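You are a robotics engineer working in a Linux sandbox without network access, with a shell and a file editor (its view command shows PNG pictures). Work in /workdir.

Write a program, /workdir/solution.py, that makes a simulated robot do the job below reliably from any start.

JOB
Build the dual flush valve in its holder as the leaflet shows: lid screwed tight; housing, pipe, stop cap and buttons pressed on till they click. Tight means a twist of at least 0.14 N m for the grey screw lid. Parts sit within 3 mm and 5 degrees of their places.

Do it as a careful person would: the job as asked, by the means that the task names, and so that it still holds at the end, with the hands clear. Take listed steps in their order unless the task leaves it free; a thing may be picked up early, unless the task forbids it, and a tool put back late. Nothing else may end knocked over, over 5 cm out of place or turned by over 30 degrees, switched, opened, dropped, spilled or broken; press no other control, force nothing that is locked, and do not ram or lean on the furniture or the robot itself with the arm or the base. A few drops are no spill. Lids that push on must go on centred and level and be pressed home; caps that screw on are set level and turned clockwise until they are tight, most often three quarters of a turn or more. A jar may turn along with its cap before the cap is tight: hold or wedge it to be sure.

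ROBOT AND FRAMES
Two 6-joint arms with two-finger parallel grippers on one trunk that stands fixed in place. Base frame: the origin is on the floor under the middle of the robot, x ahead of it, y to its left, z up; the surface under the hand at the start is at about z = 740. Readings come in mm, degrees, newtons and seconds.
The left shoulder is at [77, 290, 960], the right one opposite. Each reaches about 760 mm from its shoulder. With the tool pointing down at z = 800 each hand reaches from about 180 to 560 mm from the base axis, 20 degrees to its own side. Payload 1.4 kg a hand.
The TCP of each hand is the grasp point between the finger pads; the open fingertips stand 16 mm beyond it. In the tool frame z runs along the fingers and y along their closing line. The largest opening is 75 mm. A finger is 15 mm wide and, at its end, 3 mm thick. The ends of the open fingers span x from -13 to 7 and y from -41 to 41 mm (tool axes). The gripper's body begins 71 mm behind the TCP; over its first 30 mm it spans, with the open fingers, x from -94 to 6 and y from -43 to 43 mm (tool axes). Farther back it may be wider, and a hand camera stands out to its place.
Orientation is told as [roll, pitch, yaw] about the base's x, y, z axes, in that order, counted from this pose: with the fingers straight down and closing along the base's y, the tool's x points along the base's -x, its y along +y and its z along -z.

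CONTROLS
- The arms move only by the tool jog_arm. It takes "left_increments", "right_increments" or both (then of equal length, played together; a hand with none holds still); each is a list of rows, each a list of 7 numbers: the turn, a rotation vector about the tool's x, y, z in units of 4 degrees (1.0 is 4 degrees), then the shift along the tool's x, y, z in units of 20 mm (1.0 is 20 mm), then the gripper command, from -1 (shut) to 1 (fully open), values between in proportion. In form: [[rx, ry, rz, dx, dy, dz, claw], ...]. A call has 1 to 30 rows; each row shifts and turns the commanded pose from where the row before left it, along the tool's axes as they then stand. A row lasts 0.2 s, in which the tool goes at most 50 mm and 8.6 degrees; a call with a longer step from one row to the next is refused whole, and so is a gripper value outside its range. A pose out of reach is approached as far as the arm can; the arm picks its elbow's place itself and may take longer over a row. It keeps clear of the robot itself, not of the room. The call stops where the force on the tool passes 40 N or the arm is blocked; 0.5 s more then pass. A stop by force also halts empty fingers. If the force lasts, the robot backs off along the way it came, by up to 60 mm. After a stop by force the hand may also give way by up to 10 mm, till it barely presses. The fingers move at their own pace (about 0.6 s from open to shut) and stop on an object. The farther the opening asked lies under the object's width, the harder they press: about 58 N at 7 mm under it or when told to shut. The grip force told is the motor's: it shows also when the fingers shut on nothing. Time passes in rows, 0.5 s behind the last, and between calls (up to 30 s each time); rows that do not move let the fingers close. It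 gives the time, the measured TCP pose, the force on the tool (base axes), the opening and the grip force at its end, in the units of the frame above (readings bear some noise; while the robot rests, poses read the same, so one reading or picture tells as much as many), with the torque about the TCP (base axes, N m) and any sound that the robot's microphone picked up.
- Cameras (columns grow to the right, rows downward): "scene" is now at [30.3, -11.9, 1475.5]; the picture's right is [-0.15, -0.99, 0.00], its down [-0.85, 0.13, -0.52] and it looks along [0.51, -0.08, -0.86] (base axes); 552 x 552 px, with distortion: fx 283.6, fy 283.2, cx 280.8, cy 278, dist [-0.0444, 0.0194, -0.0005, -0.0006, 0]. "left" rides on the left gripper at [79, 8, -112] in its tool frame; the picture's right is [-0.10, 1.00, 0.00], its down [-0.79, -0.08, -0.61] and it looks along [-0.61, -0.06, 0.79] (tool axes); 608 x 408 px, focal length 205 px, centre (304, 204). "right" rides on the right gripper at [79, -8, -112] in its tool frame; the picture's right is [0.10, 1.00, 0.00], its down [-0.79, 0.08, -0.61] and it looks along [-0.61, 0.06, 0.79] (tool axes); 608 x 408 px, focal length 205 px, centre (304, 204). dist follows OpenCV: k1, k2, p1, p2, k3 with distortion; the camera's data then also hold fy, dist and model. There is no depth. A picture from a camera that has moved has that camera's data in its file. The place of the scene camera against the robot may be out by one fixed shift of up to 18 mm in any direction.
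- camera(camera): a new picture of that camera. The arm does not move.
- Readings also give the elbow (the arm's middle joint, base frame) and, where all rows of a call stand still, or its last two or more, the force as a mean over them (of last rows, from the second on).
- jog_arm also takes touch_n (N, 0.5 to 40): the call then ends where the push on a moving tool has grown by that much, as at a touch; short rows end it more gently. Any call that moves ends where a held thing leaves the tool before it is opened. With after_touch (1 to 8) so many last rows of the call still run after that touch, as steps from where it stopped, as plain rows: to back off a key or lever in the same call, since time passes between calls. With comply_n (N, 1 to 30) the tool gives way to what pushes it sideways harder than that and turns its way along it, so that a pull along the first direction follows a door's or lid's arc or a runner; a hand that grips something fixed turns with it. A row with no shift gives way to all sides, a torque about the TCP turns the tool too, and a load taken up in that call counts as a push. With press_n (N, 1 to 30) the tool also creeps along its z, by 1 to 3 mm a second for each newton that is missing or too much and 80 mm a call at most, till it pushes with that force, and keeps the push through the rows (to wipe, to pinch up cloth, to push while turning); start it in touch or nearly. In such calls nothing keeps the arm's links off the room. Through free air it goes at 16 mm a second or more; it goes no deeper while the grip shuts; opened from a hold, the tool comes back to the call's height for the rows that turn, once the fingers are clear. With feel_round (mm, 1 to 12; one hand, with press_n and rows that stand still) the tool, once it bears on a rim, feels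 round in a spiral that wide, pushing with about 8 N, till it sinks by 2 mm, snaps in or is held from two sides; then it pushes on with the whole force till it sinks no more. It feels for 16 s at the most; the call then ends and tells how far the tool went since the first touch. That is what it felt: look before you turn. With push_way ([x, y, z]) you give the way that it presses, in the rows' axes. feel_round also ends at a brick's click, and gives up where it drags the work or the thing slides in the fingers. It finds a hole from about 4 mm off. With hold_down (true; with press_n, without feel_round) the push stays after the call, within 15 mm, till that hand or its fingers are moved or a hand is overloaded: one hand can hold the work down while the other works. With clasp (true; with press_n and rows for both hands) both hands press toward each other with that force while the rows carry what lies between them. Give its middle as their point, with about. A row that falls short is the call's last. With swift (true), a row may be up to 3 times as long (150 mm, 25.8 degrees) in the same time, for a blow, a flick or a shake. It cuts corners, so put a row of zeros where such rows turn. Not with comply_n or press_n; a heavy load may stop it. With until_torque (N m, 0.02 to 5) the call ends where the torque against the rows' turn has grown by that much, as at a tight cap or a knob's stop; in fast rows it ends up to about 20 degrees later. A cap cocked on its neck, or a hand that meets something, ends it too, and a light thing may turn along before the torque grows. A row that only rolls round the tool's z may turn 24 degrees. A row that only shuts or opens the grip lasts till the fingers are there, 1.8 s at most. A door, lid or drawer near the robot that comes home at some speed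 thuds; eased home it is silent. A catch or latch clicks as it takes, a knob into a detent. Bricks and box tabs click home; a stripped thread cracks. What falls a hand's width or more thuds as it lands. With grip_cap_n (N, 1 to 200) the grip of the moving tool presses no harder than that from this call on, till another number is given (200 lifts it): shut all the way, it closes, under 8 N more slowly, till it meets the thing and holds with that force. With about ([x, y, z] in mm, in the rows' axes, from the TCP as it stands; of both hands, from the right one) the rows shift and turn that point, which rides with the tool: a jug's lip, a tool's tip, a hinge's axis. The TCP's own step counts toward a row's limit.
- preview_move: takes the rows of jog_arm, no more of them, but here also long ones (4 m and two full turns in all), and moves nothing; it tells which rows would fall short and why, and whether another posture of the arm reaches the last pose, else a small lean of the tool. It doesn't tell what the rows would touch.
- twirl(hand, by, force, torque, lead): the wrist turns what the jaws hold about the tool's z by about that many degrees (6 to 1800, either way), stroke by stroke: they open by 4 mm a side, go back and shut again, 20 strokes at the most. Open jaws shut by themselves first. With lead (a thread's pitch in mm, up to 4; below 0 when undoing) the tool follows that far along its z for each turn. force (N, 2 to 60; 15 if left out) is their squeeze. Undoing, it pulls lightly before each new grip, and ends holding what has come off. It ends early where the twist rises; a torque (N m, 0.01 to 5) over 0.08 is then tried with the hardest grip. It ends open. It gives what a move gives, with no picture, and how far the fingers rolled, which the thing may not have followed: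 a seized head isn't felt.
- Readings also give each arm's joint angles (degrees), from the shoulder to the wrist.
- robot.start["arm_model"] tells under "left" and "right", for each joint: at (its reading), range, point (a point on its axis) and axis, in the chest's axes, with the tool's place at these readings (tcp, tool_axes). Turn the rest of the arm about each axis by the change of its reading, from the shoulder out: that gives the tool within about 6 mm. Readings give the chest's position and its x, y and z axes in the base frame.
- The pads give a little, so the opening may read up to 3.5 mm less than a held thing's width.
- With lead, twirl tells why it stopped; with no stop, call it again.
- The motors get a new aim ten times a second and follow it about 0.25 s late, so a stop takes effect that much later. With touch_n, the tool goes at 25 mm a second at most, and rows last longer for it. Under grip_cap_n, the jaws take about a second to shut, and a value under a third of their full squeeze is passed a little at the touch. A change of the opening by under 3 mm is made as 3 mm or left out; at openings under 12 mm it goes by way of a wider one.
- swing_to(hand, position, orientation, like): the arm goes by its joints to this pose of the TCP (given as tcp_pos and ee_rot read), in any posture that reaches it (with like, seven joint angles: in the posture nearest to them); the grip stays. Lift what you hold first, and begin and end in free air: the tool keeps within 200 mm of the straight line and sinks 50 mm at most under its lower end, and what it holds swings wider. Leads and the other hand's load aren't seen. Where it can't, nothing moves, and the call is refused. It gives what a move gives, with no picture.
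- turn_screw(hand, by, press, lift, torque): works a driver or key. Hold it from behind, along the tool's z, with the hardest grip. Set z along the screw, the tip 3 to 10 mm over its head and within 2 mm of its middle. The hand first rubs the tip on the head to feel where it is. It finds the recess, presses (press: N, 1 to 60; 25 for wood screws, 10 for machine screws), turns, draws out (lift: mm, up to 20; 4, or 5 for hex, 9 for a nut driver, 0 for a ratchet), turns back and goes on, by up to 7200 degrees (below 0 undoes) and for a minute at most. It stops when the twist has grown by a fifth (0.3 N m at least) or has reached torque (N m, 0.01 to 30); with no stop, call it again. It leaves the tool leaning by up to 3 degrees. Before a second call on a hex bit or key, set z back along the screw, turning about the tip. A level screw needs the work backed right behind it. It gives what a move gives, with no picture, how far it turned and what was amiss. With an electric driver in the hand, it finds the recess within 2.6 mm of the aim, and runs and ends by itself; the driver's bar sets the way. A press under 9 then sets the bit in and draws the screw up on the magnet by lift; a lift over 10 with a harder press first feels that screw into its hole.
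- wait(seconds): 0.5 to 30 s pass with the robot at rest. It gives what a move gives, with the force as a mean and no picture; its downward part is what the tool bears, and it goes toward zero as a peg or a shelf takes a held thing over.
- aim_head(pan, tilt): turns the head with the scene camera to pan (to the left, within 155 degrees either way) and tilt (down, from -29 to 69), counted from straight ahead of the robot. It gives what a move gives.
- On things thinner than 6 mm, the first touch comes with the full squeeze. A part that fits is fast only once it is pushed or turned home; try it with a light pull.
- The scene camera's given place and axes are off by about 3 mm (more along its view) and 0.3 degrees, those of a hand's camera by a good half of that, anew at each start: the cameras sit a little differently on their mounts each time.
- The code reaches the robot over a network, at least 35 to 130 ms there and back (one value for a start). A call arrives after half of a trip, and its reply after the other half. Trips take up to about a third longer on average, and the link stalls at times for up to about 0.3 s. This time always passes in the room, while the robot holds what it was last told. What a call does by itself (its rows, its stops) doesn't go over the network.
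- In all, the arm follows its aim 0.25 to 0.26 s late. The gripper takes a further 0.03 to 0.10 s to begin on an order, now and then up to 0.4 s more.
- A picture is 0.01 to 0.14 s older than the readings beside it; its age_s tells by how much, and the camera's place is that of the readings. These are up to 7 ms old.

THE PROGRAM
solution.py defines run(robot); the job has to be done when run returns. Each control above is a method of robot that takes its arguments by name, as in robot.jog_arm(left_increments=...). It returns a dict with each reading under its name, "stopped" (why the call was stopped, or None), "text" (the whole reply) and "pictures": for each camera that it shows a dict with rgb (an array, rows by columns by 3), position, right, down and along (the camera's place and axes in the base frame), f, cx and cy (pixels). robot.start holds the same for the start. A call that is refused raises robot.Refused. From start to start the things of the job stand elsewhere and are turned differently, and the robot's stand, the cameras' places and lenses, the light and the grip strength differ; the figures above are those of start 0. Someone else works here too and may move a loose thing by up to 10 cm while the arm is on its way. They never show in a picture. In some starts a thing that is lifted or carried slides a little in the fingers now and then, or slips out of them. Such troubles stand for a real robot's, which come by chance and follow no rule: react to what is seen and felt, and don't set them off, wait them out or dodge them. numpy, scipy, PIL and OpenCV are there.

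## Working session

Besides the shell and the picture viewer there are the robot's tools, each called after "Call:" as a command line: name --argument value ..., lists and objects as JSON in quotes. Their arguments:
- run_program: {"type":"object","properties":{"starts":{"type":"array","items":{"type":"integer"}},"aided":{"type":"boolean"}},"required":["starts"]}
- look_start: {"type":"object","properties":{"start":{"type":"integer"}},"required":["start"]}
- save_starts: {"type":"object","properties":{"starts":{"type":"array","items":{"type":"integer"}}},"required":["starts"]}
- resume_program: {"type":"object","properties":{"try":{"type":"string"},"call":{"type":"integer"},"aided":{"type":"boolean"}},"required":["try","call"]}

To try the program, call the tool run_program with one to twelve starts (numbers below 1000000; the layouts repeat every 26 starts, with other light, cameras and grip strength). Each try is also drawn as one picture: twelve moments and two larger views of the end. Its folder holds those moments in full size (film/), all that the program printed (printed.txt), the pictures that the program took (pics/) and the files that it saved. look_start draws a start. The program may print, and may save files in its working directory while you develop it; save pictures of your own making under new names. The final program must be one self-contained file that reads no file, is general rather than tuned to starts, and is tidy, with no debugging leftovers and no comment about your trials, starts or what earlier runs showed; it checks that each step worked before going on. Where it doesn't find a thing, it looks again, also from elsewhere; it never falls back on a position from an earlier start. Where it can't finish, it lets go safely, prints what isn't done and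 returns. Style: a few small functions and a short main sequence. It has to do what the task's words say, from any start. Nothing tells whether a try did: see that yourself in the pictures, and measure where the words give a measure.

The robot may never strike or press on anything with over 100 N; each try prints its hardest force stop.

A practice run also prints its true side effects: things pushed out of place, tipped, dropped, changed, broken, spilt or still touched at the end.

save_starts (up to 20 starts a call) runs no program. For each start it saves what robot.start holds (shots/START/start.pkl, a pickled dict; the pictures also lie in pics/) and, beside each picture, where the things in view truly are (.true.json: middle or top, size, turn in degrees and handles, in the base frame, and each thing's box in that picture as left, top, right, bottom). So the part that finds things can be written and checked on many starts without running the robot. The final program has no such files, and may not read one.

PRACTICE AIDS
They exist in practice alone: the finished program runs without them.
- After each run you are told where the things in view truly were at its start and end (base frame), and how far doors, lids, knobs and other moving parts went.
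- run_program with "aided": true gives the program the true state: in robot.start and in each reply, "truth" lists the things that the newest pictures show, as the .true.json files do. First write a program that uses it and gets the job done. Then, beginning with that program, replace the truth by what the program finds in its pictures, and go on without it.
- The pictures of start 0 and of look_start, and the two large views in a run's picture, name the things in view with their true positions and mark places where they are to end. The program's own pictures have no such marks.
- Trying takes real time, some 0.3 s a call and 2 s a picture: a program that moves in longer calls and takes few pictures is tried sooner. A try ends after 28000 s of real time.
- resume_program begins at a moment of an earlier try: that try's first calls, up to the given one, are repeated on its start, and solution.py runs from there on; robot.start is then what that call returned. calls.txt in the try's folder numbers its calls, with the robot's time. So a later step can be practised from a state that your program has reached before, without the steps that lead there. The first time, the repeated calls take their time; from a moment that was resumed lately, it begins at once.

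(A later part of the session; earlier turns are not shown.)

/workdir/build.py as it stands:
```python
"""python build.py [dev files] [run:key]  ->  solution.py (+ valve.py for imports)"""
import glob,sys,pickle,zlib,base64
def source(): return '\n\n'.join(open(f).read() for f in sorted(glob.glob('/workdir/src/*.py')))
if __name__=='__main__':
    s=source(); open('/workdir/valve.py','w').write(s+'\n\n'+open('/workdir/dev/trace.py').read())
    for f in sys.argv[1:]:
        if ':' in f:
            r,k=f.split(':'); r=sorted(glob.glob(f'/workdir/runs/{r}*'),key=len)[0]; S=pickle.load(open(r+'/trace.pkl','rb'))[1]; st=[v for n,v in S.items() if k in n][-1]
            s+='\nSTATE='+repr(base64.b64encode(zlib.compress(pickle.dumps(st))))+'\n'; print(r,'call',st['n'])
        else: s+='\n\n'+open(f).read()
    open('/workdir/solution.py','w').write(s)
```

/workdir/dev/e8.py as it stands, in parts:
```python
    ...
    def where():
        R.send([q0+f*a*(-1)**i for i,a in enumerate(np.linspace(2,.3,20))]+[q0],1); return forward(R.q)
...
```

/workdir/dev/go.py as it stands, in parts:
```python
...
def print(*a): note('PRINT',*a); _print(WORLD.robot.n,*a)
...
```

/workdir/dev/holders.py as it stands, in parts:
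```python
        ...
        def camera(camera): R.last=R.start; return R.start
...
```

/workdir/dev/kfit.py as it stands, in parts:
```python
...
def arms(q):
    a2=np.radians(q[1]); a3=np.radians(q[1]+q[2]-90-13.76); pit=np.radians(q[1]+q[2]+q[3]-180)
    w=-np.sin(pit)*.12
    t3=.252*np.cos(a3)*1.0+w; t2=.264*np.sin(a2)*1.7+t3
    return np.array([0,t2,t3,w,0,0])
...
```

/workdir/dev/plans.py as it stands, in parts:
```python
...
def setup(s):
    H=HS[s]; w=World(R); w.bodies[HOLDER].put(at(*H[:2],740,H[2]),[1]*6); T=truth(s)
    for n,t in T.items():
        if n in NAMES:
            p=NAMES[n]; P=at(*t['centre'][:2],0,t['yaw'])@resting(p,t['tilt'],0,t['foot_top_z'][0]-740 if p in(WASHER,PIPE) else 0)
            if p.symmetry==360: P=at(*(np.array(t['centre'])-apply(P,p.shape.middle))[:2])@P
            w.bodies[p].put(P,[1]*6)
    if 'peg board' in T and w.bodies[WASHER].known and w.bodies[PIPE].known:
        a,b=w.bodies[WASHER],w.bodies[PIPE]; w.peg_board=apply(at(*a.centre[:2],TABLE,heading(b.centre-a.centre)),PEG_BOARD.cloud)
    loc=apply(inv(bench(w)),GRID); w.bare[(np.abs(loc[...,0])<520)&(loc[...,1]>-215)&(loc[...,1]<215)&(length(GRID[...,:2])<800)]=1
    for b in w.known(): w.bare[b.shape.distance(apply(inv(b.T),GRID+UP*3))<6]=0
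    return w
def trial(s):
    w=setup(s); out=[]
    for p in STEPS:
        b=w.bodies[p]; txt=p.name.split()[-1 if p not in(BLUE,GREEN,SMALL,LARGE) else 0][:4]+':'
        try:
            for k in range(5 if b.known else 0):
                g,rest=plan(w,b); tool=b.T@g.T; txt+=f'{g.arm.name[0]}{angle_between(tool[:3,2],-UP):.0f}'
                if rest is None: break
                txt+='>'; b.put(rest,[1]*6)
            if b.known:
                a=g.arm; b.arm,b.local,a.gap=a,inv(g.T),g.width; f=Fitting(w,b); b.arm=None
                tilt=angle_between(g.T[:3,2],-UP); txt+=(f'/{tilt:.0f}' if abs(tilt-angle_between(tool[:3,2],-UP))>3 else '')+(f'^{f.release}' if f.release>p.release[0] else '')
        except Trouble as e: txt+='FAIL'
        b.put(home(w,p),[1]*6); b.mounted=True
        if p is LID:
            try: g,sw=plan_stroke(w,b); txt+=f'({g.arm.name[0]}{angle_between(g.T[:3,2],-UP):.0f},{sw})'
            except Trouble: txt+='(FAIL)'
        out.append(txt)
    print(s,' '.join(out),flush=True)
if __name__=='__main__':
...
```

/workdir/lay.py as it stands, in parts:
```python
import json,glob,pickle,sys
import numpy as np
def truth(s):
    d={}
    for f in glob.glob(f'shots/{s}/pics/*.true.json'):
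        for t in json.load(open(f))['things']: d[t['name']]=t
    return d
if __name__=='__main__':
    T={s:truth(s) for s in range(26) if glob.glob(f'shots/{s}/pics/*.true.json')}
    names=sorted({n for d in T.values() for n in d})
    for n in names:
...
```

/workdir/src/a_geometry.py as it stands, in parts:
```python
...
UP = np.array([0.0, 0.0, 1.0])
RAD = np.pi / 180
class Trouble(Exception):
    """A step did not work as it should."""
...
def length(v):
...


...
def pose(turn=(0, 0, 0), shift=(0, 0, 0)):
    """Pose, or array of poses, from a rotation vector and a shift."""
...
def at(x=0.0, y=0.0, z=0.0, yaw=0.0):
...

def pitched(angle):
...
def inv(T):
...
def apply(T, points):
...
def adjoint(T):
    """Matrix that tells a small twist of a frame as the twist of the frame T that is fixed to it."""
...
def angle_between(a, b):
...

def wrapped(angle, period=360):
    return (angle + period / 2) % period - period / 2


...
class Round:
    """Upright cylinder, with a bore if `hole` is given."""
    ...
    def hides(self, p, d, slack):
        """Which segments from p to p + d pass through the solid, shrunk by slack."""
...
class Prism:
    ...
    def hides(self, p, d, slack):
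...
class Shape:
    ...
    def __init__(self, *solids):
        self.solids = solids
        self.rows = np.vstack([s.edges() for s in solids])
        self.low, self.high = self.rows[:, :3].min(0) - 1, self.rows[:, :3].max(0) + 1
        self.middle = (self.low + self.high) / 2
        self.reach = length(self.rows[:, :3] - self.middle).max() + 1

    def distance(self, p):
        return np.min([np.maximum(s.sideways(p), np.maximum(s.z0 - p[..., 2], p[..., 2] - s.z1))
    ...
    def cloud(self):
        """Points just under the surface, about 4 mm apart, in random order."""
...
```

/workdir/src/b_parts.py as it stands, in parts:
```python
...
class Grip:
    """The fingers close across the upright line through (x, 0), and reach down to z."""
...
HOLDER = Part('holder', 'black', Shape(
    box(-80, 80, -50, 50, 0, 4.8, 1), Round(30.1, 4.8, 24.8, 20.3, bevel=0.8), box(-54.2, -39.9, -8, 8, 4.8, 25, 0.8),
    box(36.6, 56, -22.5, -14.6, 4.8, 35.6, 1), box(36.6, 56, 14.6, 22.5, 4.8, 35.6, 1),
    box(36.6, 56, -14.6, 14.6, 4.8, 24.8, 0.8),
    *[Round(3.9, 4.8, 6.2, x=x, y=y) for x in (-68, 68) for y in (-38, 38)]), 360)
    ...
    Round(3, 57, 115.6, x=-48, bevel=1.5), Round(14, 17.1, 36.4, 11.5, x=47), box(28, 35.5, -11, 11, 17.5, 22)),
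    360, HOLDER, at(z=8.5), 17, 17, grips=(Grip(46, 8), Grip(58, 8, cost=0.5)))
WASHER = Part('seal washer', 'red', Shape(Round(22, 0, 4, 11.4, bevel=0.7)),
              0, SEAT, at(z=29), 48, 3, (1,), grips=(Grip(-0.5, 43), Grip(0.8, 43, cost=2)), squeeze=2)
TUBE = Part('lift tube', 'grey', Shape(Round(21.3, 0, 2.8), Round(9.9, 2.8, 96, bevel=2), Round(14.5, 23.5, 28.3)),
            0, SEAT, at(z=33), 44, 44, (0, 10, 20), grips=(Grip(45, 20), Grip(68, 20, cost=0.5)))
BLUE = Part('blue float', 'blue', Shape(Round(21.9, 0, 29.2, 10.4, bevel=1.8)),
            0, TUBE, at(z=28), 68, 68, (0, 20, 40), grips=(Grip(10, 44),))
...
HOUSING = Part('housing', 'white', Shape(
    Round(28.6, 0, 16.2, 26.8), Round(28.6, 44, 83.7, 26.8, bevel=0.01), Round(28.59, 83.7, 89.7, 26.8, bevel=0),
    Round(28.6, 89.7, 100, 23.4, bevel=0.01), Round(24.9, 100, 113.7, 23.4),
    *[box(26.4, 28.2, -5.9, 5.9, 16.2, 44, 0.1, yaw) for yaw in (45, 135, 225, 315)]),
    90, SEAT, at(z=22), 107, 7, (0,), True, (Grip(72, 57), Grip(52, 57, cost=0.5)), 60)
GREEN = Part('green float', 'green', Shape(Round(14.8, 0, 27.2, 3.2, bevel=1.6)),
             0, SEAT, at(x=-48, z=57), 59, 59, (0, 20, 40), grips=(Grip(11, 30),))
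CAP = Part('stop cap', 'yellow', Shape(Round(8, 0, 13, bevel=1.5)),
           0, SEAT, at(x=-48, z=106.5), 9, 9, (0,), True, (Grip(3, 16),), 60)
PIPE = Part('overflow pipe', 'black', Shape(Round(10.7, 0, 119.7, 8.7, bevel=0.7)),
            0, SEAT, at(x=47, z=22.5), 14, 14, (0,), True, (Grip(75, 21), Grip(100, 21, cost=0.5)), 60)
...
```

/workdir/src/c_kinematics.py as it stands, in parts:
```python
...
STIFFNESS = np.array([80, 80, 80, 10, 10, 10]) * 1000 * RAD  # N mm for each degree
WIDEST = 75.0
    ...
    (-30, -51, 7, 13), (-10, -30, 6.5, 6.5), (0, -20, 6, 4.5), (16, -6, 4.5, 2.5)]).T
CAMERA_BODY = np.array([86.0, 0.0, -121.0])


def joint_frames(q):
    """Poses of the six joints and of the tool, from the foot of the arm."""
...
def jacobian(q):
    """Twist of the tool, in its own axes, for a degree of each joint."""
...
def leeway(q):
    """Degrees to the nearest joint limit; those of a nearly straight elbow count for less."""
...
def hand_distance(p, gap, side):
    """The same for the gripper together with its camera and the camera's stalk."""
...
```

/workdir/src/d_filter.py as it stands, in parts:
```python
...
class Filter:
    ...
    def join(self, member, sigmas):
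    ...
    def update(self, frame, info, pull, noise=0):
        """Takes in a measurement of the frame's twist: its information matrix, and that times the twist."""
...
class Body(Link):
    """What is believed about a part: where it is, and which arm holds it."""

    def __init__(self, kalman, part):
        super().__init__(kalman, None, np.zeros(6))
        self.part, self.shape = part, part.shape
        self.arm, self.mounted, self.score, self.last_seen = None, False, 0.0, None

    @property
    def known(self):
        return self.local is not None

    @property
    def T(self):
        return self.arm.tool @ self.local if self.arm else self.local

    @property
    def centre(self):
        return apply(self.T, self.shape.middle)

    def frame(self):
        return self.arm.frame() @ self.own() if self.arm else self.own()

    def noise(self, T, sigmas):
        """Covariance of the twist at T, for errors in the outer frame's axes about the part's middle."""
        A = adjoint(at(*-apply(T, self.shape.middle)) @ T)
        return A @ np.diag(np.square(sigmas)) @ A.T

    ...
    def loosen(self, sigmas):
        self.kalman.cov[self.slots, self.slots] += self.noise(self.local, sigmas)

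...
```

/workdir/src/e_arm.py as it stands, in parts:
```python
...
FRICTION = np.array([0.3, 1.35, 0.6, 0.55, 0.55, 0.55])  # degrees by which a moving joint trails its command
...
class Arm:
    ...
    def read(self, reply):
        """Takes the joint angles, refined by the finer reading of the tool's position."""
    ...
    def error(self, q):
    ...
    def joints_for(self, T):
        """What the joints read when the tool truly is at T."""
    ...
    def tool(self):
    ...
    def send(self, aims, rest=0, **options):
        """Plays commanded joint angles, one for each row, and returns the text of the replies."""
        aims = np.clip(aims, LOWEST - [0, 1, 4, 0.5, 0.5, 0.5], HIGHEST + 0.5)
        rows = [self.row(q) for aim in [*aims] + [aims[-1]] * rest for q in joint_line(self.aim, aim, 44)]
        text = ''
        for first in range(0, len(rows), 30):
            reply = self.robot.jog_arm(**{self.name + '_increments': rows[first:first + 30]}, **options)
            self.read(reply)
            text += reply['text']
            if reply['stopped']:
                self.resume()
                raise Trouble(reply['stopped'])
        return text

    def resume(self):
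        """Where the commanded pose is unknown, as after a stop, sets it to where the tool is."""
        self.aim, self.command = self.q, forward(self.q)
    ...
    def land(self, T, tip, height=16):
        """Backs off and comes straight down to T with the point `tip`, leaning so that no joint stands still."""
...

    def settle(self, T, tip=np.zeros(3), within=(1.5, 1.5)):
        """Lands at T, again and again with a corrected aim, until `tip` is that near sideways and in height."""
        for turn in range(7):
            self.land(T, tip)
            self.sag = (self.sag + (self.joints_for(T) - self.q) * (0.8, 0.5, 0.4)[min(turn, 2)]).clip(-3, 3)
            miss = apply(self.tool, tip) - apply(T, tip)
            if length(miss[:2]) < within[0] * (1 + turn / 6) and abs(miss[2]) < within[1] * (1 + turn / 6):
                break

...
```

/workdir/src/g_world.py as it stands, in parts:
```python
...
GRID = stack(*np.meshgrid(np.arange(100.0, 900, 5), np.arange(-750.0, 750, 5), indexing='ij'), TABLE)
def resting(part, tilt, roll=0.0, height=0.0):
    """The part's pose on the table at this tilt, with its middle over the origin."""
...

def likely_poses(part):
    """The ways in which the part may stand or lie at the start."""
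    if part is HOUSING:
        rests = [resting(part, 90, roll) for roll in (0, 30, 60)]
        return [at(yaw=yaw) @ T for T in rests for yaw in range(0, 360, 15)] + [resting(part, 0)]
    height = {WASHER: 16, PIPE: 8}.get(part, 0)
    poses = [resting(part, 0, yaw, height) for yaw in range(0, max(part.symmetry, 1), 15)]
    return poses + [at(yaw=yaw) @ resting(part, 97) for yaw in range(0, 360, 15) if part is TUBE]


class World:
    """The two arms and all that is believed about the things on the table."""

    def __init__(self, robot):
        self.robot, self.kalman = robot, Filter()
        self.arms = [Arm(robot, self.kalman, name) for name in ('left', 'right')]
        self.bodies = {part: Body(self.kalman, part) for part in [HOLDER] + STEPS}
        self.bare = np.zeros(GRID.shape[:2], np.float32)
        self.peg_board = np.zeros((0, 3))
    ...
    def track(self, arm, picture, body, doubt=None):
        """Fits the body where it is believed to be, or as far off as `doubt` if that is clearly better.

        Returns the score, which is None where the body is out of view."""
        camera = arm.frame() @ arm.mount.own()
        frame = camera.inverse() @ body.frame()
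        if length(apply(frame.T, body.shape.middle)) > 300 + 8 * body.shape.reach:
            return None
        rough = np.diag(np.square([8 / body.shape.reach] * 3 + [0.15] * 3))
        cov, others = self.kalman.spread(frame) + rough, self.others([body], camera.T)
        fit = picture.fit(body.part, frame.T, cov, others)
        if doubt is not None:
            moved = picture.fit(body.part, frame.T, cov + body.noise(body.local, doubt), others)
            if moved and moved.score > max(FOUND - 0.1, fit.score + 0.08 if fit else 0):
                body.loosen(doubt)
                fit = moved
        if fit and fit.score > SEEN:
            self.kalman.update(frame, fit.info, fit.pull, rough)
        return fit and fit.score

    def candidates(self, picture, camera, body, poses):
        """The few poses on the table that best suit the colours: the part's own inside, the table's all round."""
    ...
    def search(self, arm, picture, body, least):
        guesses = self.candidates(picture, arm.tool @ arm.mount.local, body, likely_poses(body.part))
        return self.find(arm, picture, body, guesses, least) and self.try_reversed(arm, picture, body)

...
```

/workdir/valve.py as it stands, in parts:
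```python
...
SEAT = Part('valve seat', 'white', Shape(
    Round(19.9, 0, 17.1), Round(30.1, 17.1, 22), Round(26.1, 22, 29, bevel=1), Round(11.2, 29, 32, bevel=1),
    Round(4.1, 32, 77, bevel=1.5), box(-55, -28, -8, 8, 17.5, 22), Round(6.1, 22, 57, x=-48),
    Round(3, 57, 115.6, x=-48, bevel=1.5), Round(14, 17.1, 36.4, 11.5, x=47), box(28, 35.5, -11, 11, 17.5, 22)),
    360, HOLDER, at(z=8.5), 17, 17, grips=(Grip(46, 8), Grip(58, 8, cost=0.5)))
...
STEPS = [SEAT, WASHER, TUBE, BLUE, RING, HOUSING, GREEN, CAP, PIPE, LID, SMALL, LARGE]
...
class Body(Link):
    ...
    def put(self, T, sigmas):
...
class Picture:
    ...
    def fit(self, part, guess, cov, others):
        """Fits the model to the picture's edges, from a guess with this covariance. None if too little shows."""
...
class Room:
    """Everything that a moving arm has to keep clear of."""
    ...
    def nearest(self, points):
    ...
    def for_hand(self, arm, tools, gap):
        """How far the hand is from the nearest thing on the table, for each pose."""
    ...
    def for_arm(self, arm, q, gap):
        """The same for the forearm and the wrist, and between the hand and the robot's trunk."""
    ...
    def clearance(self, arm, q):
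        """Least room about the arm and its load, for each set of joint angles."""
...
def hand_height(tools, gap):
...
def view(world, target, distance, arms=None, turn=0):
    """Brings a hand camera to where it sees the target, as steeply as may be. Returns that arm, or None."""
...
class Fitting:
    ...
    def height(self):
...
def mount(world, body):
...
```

```bash
cd /workdir && cp -r src /tmp/src_022 && python - <<'EOF'
import re
def sub(f,a,b,n=1):
    s=open('src/'+f).read(); assert s.count(a)>=1,(f,a); assert n!=1 or s.count(a)==1,(f,a,s.count(a)); open('src/'+f,'w').write(s.replace(a,b))
# geometry
sub('a_geometry.py',"""        self.reach = length(self.rows[:, :3] - self.middle).max() + 1
""","""        self.reach = length(self.rows[:, :3] - self.middle).max() + 1
        self.size = np.median(self.high - self.low) / 2
""")
sub('a_geometry.py','''def wrapped(angle, period=360):
    return (angle + period / 2) % period - period / 2
''','''def tilt_of(T):
    return angle_between(T[..., :3, 2], UP)
''')
# parts
sub('b_parts.py',"Round(10.7, 0, 119.7, 8.7, bevel=0.7)","Round(10.5, 0, 119.7, 8.6, bevel=0.7)")
sub('b_parts.py',"grips=(Grip(-0.5, 43), Grip(0.8, 43, cost=2)), squeeze=2)","grips=(Grip(-0.5, 43), Grip(0.8, 43, cost=2)), squeeze=3.5)")
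sub('b_parts.py',"360, HOLDER, at(z=8.5), 17, 17,","360, HOLDER, at(z=8.5), 16.3, 16.3,")
# kinematics
sub('c_kinematics.py',"""CAMERA_BODY = np.array([86.0, 0.0, -121.0])
""","""CAMERA_BODY = np.array([86.0, 0.0, -121.0])
PAD = np.array([-2.0, 0.0, 10.0])  # the middle of the finger pads
FINGERTIP = np.array([(4.5, 0, 16), (-6, 0, 16), (-20, 0, 0)])
""")
# filter
sub('d_filter.py','''        """Covariance of the twist at T, for errors in the outer frame's axes about the part's middle."""
        A = adjoint(at(*-apply(T, self.shape.middle)) @ T)
''','''        """Covariance of the twist at T, for errors about the part's middle or, if it is held, about the pads."""
        A = adjoint(inv(self.arm.pads if self.arm else at(*apply(T, self.shape.middle))) @ T)
''')
sub('d_filter.py',"+= self.noise(self.local, sigmas)","+= self.noise(self.T, sigmas)")
# arm
sub('e_arm.py','''    def frame(self):
        q = self.q + self.error(self.q)
''','''    @property
    def pads(self):
        """A frame between the finger pads, with y along their closing line and x level."""
        T = self.tool @ pose(shift=PAD)
        return T @ pitched(np.degrees(np.arctan2(T[2, 0], T[2, 2])))

    def frame(self):
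        q = self.q + self.error(self.q)
''')
sub('e_arm.py','''                raise Trouble(reply['stopped'])
        return text
''','''                raise Trouble(reply['stopped'])
        if 'out of reach' in text:
            self.resume()
        return text
''')
s=open('src/e_arm.py').read(); i=s.index('    def settle(')
s=s[:i]+'''    def is_at(self, T, tip, within, way=UP):
        """Whether `tip` is that near to its place at T: beside the line along `way`, and in height."""
        miss = apply(self.tool, tip) - apply(T, tip)
        return length(miss - miss[2] * way) < within[0] and abs(miss[2]) < within[1]

    def settle(self, T, tip, within=(1.5, 1.5), way=UP):
        """Lands at T, again and again with a corrected aim, until `tip` is near enough."""
        for turn in range(9):
            self.land(T, tip)
            gain = np.clip(length(apply(self.tool, tip) - apply(T, tip)) / 3, 0.3, 0.8)
            self.sag = (self.sag + gain * (self.joints_for(T) - self.q)).clip(-3, 3)
            if self.is_at(T, tip, np.multiply(within, 1 + turn / 8), way):
                break

    def rates(self, tip):
        """How the point `tip` moves for a degree of each joint."""
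        return self.tool[:3, :3] @ (adjoint(pose(shift=tip)) @ jacobian(self.q))[3:]

    def dip(self, tip, depth):
        """Lowers the tool by the shoulder alone. Friction holds the other joints exactly where they are."""
        aim = self.aim - 0.7 * FRICTION * self.way
        aim[1] = self.aim[1] + FRICTION[1] * (1 - self.way[1]) - depth / self.rates(tip)[2, 1]
        self.way[1] = 1
        self.send(np.linspace(self.aim, aim, 3)[1:], rest=1)

    def thrust(self, force, tip):
        """What has to be added to the commanded angles for the point `tip` to push with this force."""
        return force @ self.rates(tip) / RAD / STIFFNESS

    def fingers(self, opening, squeeze=30):
        self.opening = min(opening, WIDEST)
        return self.send([self.aim], rest=1, grip_cap_n=squeeze)
'''
open('src/e_arm.py','w').write(s)
# world
sub('g_world.py','''        if length(apply(frame.T, body.shape.middle)) > 300 + 8 * body.shape.reach:
            return None
''','''        sight = apply(frame.T, body.shape.middle)
        if length(sight) > 300 + 8 * body.shape.reach or body.arm and body.part is WASHER:
            return None
''')
sub('g_world.py',"cov + body.noise(body.local, doubt)","cov + body.noise(body.T, doubt)")
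sub('g_world.py','''            self.kalman.update(frame, fit.info, fit.pull, rough)
''','''            blur = (4 if body.arm else 1) * 0.3 / picture.focal / body.shape.size
            depth = np.r_[0, 0, 0, sight @ frame.T[:3, :3]] * length(sight) * blur
            self.kalman.update(frame, fit.info, fit.pull, rough + np.outer(depth, depth))
''')
sub('g_world.py',"Returns the score, which is None where the body is out of view.","Returns the score, or None where the body is out of view or, like the held washer, out of shape.")
s=open('src/g_world.py').read(); i=s.index('def likely_poses'); j=s.index('class World')
s=s[:i]+'''def likely_poses(part, dropped):
    """The ways in which the part may stand or lie: as it is laid out, and also as it may fall."""
    heights = {{WASHER: 16, PIPE: 8}.get(part, 0)} | ({0} if dropped else set())
    standing = [resting(part, 0, yaw, z) for yaw in range(0, max(part.symmetry, 1), 15) for z in heights]
    lying = {HOUSING: [(90, 0), (90, 30), (90, 60)], TUBE: [(97, 0)]}.get(part, [])
    if dropped and part in (BLUE, GREEN, CAP, PIPE):
        lying = [(90, 0)]
    return standing + [at(yaw=yaw) @ resting(part, *way) for way in lying for yaw in range(0, 360, 15)]


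'''+s[j:]
s=s.replace("guesses = self.candidates(picture, arm.tool @ arm.mount.local, body, likely_poses(body.part))","poses = likely_poses(body.part, body.last_seen is not None)\n        guesses = self.candidates(picture, arm.tool @ arm.mount.local, body, poses)")
open('src/g_world.py','w').write(s)
EOF
cat > src/i_plans.py <<'EOF'
# ---------------------------------------------------------------- choosing grasps

YAWS = np.arange(0, 360, 15)
DETOUR = 6.0  # the cost of setting a part down to take it anew


@dataclass
class Grasp:
    arm: Arm
    T: np.ndarray  # the tool's pose in the part's frame
    width: float


def crowding(clearance):
    return np.where(clearance > -1.5, 16 * np.exp(-clearance.clip(-2) / 2.2), np.inf)


def slant(tools):
    """How far the fingers are from pointing straight down."""
    return 180 - tilt_of(tools)


@lru_cache(maxsize=None)
def grasps(part, lying=False):
    """For each grip, its tool poses in the part's frame by yaw and tilt, and what each costs."""
    tilts = np.arange(-142.5, 143, 7.5) if lying else np.r_[-45:40:7.5, 42:61:3]
    lean = pitched(180 - tilts) @ pose(shift=-PAD)
    lean = at(z=(-apply(lean, FINGERTIP)[..., 2].min(1)).clip(6, 9)) @ lean
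    poses = np.array([at(grip.x, 0, grip.z, YAWS)[:, None] @ lean for grip in part.grips])
    costs = np.array([np.where(np.isin(YAWS, grip.yaws or YAWS), grip.cost, np.inf) for grip in part.grips])
    costs = costs[..., None] + 0 * tilts
    for grip, tools, cost in zip(part.grips, poses, costs):
        for rise in (0, 15, 30):
            points = apply(inv(at(z=rise) @ tools), part.shape.cloud[:400])
            cost += crowding(hand_distance(points, grip.width + 14, 0).min(-1)) / 3
    return poses, costs


def strain(arm, tools, gap, rise, room):
    """How awkward it is to come down by `rise` to each tool pose; infinite where it can't be done."""
    flat = tools.reshape(-1, 4, 4)
    cost = np.full(len(flat), np.inf)
    ok = np.flatnonzero((slant(flat) < 66) & (hand_height(flat, gap) > 0.5))
    ok = ok[leeway(arm.joints_for(flat[ok])) > 1.5]
    free = np.minimum(leeway(arm.joints_for(flat[ok])), leeway(arm.joints_for(at(z=rise) @ flat[ok])) + 1)
    ok, free = ok[free > 1.5], free[free > 1.5]
    if len(ok):
        stages = [at(z=z) @ flat[ok] for z in np.linspace(0, rise, int(rise / 20) + 2)]
        clear = [room.for_hand(arm, stage, gap) for stage in stages]
        clear.append(room.for_arm(arm, arm.joints_for(stages[0]), gap))
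        cost[ok] = 8 / free + (slant(flat[ok]) / 45) ** 2 + (flat[ok, 2, 1] / 0.3) ** 2 + crowding(np.min(clear, axis=0))
    return cost.reshape(tools.shape[:-2])


def home(world, part):
    return world.bodies[part.base].T @ part.place


def home_yaws(part):
    return YAWS[YAWS % (part.symmetry or 15) == 0]


def blindness(world, arm, tools, target, but):
    """The cost of each tool pose from which something hides the target from the hand's camera."""
    eyes = apply(tools, arm.mount.local[:3, 3]).reshape(-1, 3)
    hidden = [body.shape.hides(apply(inv(body.T), eyes), apply(inv(body.T), target))
              for body in world.known() if body is not but]
    return 5 * np.any(hidden, axis=0).reshape(tools.shape[:-2])


def mounting(world, arm, part, tools, width):
    """The cost of mounting the part with each tool pose, and the height over its place at which to let go."""
    body, heights = world.bodies[part], np.array(part.release)
    room = Room(world, body)
    costs = np.array([strain(arm, at(z=z) @ tools, width + 8, part.entry + 22 - z, room) + z / 15 for z in heights])
    blind = blindness(world, arm, at(z=part.snug + 5) @ tools, apply(home(world, part), UP * (part.snug + 2)), body)
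    return costs.min(0) + blind + (slant(tools) / (20 if part.clicks else 40)) ** 2, heights[costs.argmin(0)]


def free_rests(world, body, T):
    """The part as it rests at T, turned every way, at places on the bare table with room all round."""
    room = cv2.distanceTransform(np.uint8(world.bare > 0.5), cv2.DIST_L2, 5) * 5
    need = 45 if tilt_of(T) < 45 else 15 + body.shape.reach
    spots = GRID[::3, ::3][room[::3, ::3] > need]
    clear = Room(world, body).nearest(spots + 15 * UP)
    spots, clear = spots[clear > need + 10], clear[clear > need + 10]
    reach = np.min([length((spots - arm.foot.local[:3, 3])[:, :2]) for arm in world.arms], axis=0)
    merit = clear.clip(0, 90) - 0.3 * np.abs(reach - 420) - 0.1 * length(spots - world.bodies[HOLDER].T[:3, 3])
    chosen = []
    for spot in spots[np.argsort(-merit)]:
        if len(chosen) < 8 and all(length(spot - other) > 80 for other in chosen):
            chosen.append(spot)
    T = at(*-apply(T, body.shape.middle)[:2]) @ T
    return np.array([at(x, y, 0, YAWS) @ T for x, y, _ in chosen]).reshape(-1, 4, 4)


def plan(world, body):
    """The grasp for the part's next move, and the pose to set it down at if it can't go home at once."""
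    part, room = body.part, Room(world)
    poses, costs = grasps(part, tilt_of(body.T) > 45)

    def table(rate):
        """Costs by arm, grip, yaw and tilt."""
        return np.array([[rate(arm, tools, grip.width) for grip, tools in zip(part.grips, poses)]
                         for arm in world.arms]) + costs

    take = table(lambda arm, tools, width: strain(arm, body.T @ tools, min(width + 16, WIDEST), 36, room)
                 + blindness(world, arm, body.T @ tools, body.centre, body))
    give = table(lambda arm, tools, width: mounting(world, arm, part, home(world, part) @ tools, width)[0])
    give = np.min([np.roll(give, -yaw // 15, axis=2) for yaw in home_yaws(part)], axis=0)
    total, rest = take + give, None
    if total.min() > 2 * DETOUR:
        total, rest = by_detour(world, body, table, take, give)
    if np.isinf(total.min()):
        raise Trouble(f'no arm can bring the {part.name} to its place')
    arm, grip, yaw, tilt = np.unravel_index(total.argmin(), total.shape)
    return Grasp(world.arms[arm], poses[grip, yaw, tilt], part.grips[grip].width), rest


def by_detour(world, body, table, take, give):
    """The cost of each first grasp if the part may be set down on its way, and the best first resting pose."""
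    room, rests = Room(world, body), free_rests(world, body, resting(body.part, 0))

    def stop(rest):
        return table(lambda arm, tools, width: strain(arm, rest @ tools, min(width + 16, WIDEST), 36, room))

    stops = [np.roll(first, -turn, axis=2) for first in map(stop, rests[::len(YAWS)]) for turn in range(len(YAWS))]
    if tilt_of(body.T) > 45:
        lying = free_rests(world, body, body.T)[::2]
        rests, stops = np.vstack([rests, lying]), stops + [stop(rest) for rest in lying]
    if not stops:
        return take + give, None
    stops, onward = np.reshape(stops, (len(rests), -1)), give.ravel()
    for _ in range(3):
        through = stops + (stops + onward).min(1, keepdims=True) + DETOUR
        onward = np.minimum(give.ravel(), through.min(0))
    best = np.argmin(take.ravel() + onward)
    rest = None if onward[best] == give.flat[best] else rests[through[:, best].argmin()]
    return take + onward.reshape(take.shape), rest
EOF
python - <<'EOF'
s=open('/workdir/dev/plans.py').read()
s=s.replace("w.bare[(np.abs(loc[...,0])<520)&(loc[...,1]>-215)&(loc[...,1]<215)&(length(GRID[...,:2])<800)]=1","w.bare[(np.abs(loc[...,0])<520)&(loc[...,1]>-215)&(loc[...,1]<np.where(np.abs(loc[...,0])<230,230,380))]=1")
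s=s.replace("txt+='>'; b.put","txt+='>' if tilt_of(rest)<45 else '=>'; b.put").replace("    w=setup(s); out=[]","    w=setup(s); out=[]; t0=time.time()").replace("print(s,' '.join(out),flush=True)","print(s,' '.join(out),round(time.time()-t0),flush=True)")
open('/workdir/dev/plans.py','w').write(s)
EOF
python build.py; export OMP_NUM_THREADS=1 OPENBLAS_NUM_THREADS=1; time (python dev/plans.py $(seq 0 12) > /tmp/p1.txt & python dev/plans.py $(seq 13 25) > /tmp/p2.txt; wait); cat /tmp/p1.txt /tmp/p2.txt
```

```text
0 seat:l15 wash:r15 tube:r7 blue:r7 weig:r7^10 hous:l45 gree:l15 cap:r15 pipe:r15 lid:r7(r7,105) smal:l30 larg:l30 24
1 seat:l15 wash:r15 tube:r7 blue:r15 weig:r7^10 hous:l30=>r60/30 gree:l38 cap:r15 pipe:r15 lid:l15(r7,105) smal:l38>r7 larg:l23>r15 35
2 seat:r23 wash:r15 tube:r0 blue:r0 weig:r7^10 hous:r52/38 gree:r15 cap:r0 pipe:r15 lid:r38(r0,90) smal:r7 larg:r7 16
3 seat:l7 wash:r15 tube:r7 blue:r7 weig:r7^10 hous:l8=>r54/37 gree:l15 cap:l7 pipe:r15 lid:l23(l23,60) smal:l15 larg:l23 32
4 seat:l0 wash:r15 tube:r23 blue:l15 weig:r7^10 hous:FAIL gree:r15^20 cap:r15 pipe:r7 lid:r7(l7,90) smal:r38 larg:r7 17
5 seat:l42>r7 wash:r15 tube:r7 blue:r7 weig:r30^10 hous:l15=>r60/30 gree:r51 cap:r15 pipe:r15 lid:r7(r7,90) smal:r15 larg:r15 23
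6 seat:l23 wash:r15 tube:l23 blue:r15 weig:r23^10 hous:r60/30 gree:l38 cap:r15 pipe:r15 lid:r15(r23,60) smal:r15 larg:l30>r15 18
7 seat:l0 wash:r45 tube:r23 blue:r15 weig:l7^10 hous:l45 gree:l38 cap:l0 pipe:r15 lid:l15(l7,90) smal:l15 larg:l7 16
8 seat:r0 wash:r15 tube:r30 blue:r30 weig:r0^10 hous:FAIL gree:r0 cap:r23 pipe:r15 lid:l51(r7,75) smal:r7 larg:r0 14
9 seat:r7 wash:r15 tube:r7 blue:r7 weig:r7^10 hous:r60/30 gree:r7 cap:r7 pipe:r15 lid:r7(r7,90) smal:l7>r7 larg:l23>r7 16
10 seat:l30 wash:r45 tube:r23 blue:r30 weig:l23^10 hous:l0=>l45 gree:l54 cap:l15 pipe:r38 lid:l38>l23(l51,75) smal:l30 larg:l38 21
11 seat:r30 wash:r15 tube:l38 blue:r7 weig:r38^10 hous:l23=>r60/30 gree:r7 cap:r7 pipe:r15 lid:r7(r7,90) smal:l30>r7 larg:l23>r7 35
12 seat:r7 wash:r15 tube:r38 blue:r30 weig:r7^10 hous:l30=>r60/30 gree:r7 cap:r7 pipe:r15 lid:r7(r7,105) smal:r7>r15 larg:r0 17
13 seat:l30 wash:r45 tube:r54/45 blue:r15 weig:r30^10 hous:r60/30 gree:l38 cap:r23 pipe:r15 lid:l30(r30,45) smal:l7>r23 larg: 16
14 seat:r7 wash:r15 tube:r0 blue:r15 weig:r7^10 hous:r60/30 gree:l15 cap:r42 pipe:r15 lid:r7(r7,90) smal:r23>r7 larg:r51>r0 20
15 seat:r7 wash:r45 tube:r0 blue:r15 weig:r0^10 hous:l45>r15 gree:r7 cap:r7 pipe:r7 lid:l42(r7,90) smal:r15 larg:r51>r7 19
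16 seat:l38>r7 wash:r45 tube:r7 blue:r30 weig:r7^10 hous:l8=>r60/30 gree:r30^40 cap:r15 pipe:r15 lid:r7(r7,90) smal:r30 larg:l48>r15 24
17 seat:r0 wash:r45 tube:l16=>r44/52 blue:r15 weig:r7^10 hous:r60/30 gree:r7 cap: pipe:r7 lid:l23(r7,90) smal:l23 larg:r0>r7 26
18 seat:l15 wash:r45 tube:r7 blue:r7 weig:r7^10 hous:r60/30 gree:r15^20 cap:l7 pipe:r15 lid:l42>r7(r7,105) smal:l38>r7 larg:r23 18
19 seat:l30 wash:r15 tube:r0 blue:r7 weig:r7^10 hous:r60/30 gree:r0 cap: pipe:r15 lid:r0(r0,105) smal:r7 larg:r7 12
20 seat:l15 wash:r15 tube:r23 blue:r7 weig:r7^10 hous:r60/30 gree:r15^20 cap:l7 pipe:r15 lid:l30(r7,105) smal:l0>r15 larg:r15 18
21 seat:r7 wash:r45 tube:r23 blue:r0 weig:r7^10 hous:l15=>r60/30 gree:r0 cap:r7 pipe:r38 lid:r30(r7,75) smal:r0>r7 larg:l38>r0 24
22 seat:l30 wash:r15 tube:r15 blue:r30 weig:r7^10 hous:r60/30 gree:r30^40 cap:r15 pipe:r15 lid:r15(r30,60) smal:l0>r15 larg:r30 20
23 seat:l0 wash:l15 tube:l0 blue:r38 weig:l15^10 hous:l0=>l60/30 gree:l38 cap:l0 pipe:r30 lid:l54(l7,75) smal:l7 larg:l48 39
24 seat:l0>r0 wash:r15 tube:r30 blue:r7 weig:r7^10 hous:l52>r23 gree:r23^40 cap:r23 pipe:r15 lid:r38(r15,60) smal:r0>r15 larg:r48>r7>r15 27
25 seat:l0 wash:r15 tube:r23 blue:r7 weig:r7^10 hous:l54/38 gree:l23 cap:l0 pipe:r7 lid:l15(r7,90) smal:l15 larg:l7 23
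real	4m46.780s
user	9m19.581s
sys	0m8.612s
```

```bash
cd /workdir && cat > /tmp/h.py <<'EOF'
import sys; sys.path.insert(0,'/workdir/dev')
from plans import *
P,C=grasps(WASHER); print(np.round(slant(P[0,0]))); print(C[:,0])
w=setup(7); w.bodies[SEAT].put(home(w,SEAT),[1]*6); b=w.bodies[WASHER]; arm=w.arms[1]
print('take',strain(arm,b.T@P[0],59,36,Room(w)).min(0))
print('give',mounting(w,arm,WASHER,home(w,WASHER)@P[0],43)[0].min(0))
print('give l',mounting(w,w.arms[0],WASHER,home(w,WASHER)@P[0],43)[0].min(0))
for s in (4,8):
    w=setup(s); b=w.bodies[HOUSING]
    for p in STEPS[:5]: w.bodies[p].put(home(w,p),[1]*6)
    P,C=grasps(HOUSING,True); room=Room(w)
    for arm in w.arms:
        tools=(b.T@P).reshape(-1,4,4); ok=(slant(tools)<66)&(hand_height(tools,73)>.5); lw=np.where(ok,leeway(arm.joints_for(tools)),-999); i=np.argsort(-lw)[:4]
        print(s,arm.name,lw[i],slant(tools[i]),room.for_hand(arm,tools[i],73),room.for_arm(arm,arm.joints_for(tools[i]),73),C.ravel()[i],(strain(arm,b.T@P,73,36,room)+C).min())
EOF
python /tmp/h.py; python - <<'EOF'
import cv2,numpy as np
ims=[cv2.imread(f'/workdir/shots/{s}/pics/000_scene.png')[60:380] for s in (4,8,23)]
cv2.imwrite('/workdir/v/a.png',np.hstack(ims))
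EOF
```

```text
[45. 38. 30. 22. 15.  7.  0.  7. 15. 22. 30. 38. 42. 45. 48. 51. 54. 57. 60.]
[[0.4 0.5 0.4 0.3 0.3 0.3 0.3 0.3 0.3 0.3 0.4 0.4 0.4 0.4 0.4 0.4 0.4 0.4 0.4]
 [2.4 2.4 2.4 2.3 2.3 2.3 2.3 2.3 2.3 2.3 2.3 2.3 2.3 2.3 2.3 2.3 2.3 2.3 2.3]]
take [inf 2.8 2.4 2.  1.3 1.1 0.9 1.  1.2 1.4 1.5 1.9 2.  2.2 2.4 2.7 2.7 3.  inf]
give [18.3 16.9 14.4 14.6 13.8 14.1 18.   inf 15.2 14.2 14.1 13.9 13.1 12.9 13.3 14.4 15.4 17.  17.2]
give l [ inf 34.7 16.2 14.6 14.3 14.1 15.9 13.3 12.6 14.8 16.5 14.  13.2 13.  13.5 14.7 16.1 17.8 17.9]
4 left [28.  26.9 26.6 25.4] [58.2 52.2 58.2 46.6] [ -6.4  -6.8 -11.   -6.6] [55. 55. 55. 55.] [0.6 0.6 1.2 0.6] inf
4 right [-18.2 -24.2 -24.6 -24.8] [60.  58.2 54.  60. ] [-11.6 -26.4 -18.9 -14.1] [55. 55. 55. 55.] [0.5 0.6 0.7 1.2] inf
8 left [ 4.1 -5.6 -5.6 -6.5] [58.2 52.2 58.2 54. ] [ -6.8  -8.1 -10.4 -10.8] [55. 55. 55. 55.] [1.8 1.2 1.7 1.9] inf
8 right [-16.9 -17.1 -17.7 -17.8] [41.4 46.6 46.6 36.9] [-11.3  -9.3 -11.4 -11.7] [55. 55. 55. 55.] [1.2 1.2 0.6 1.2] inf
```

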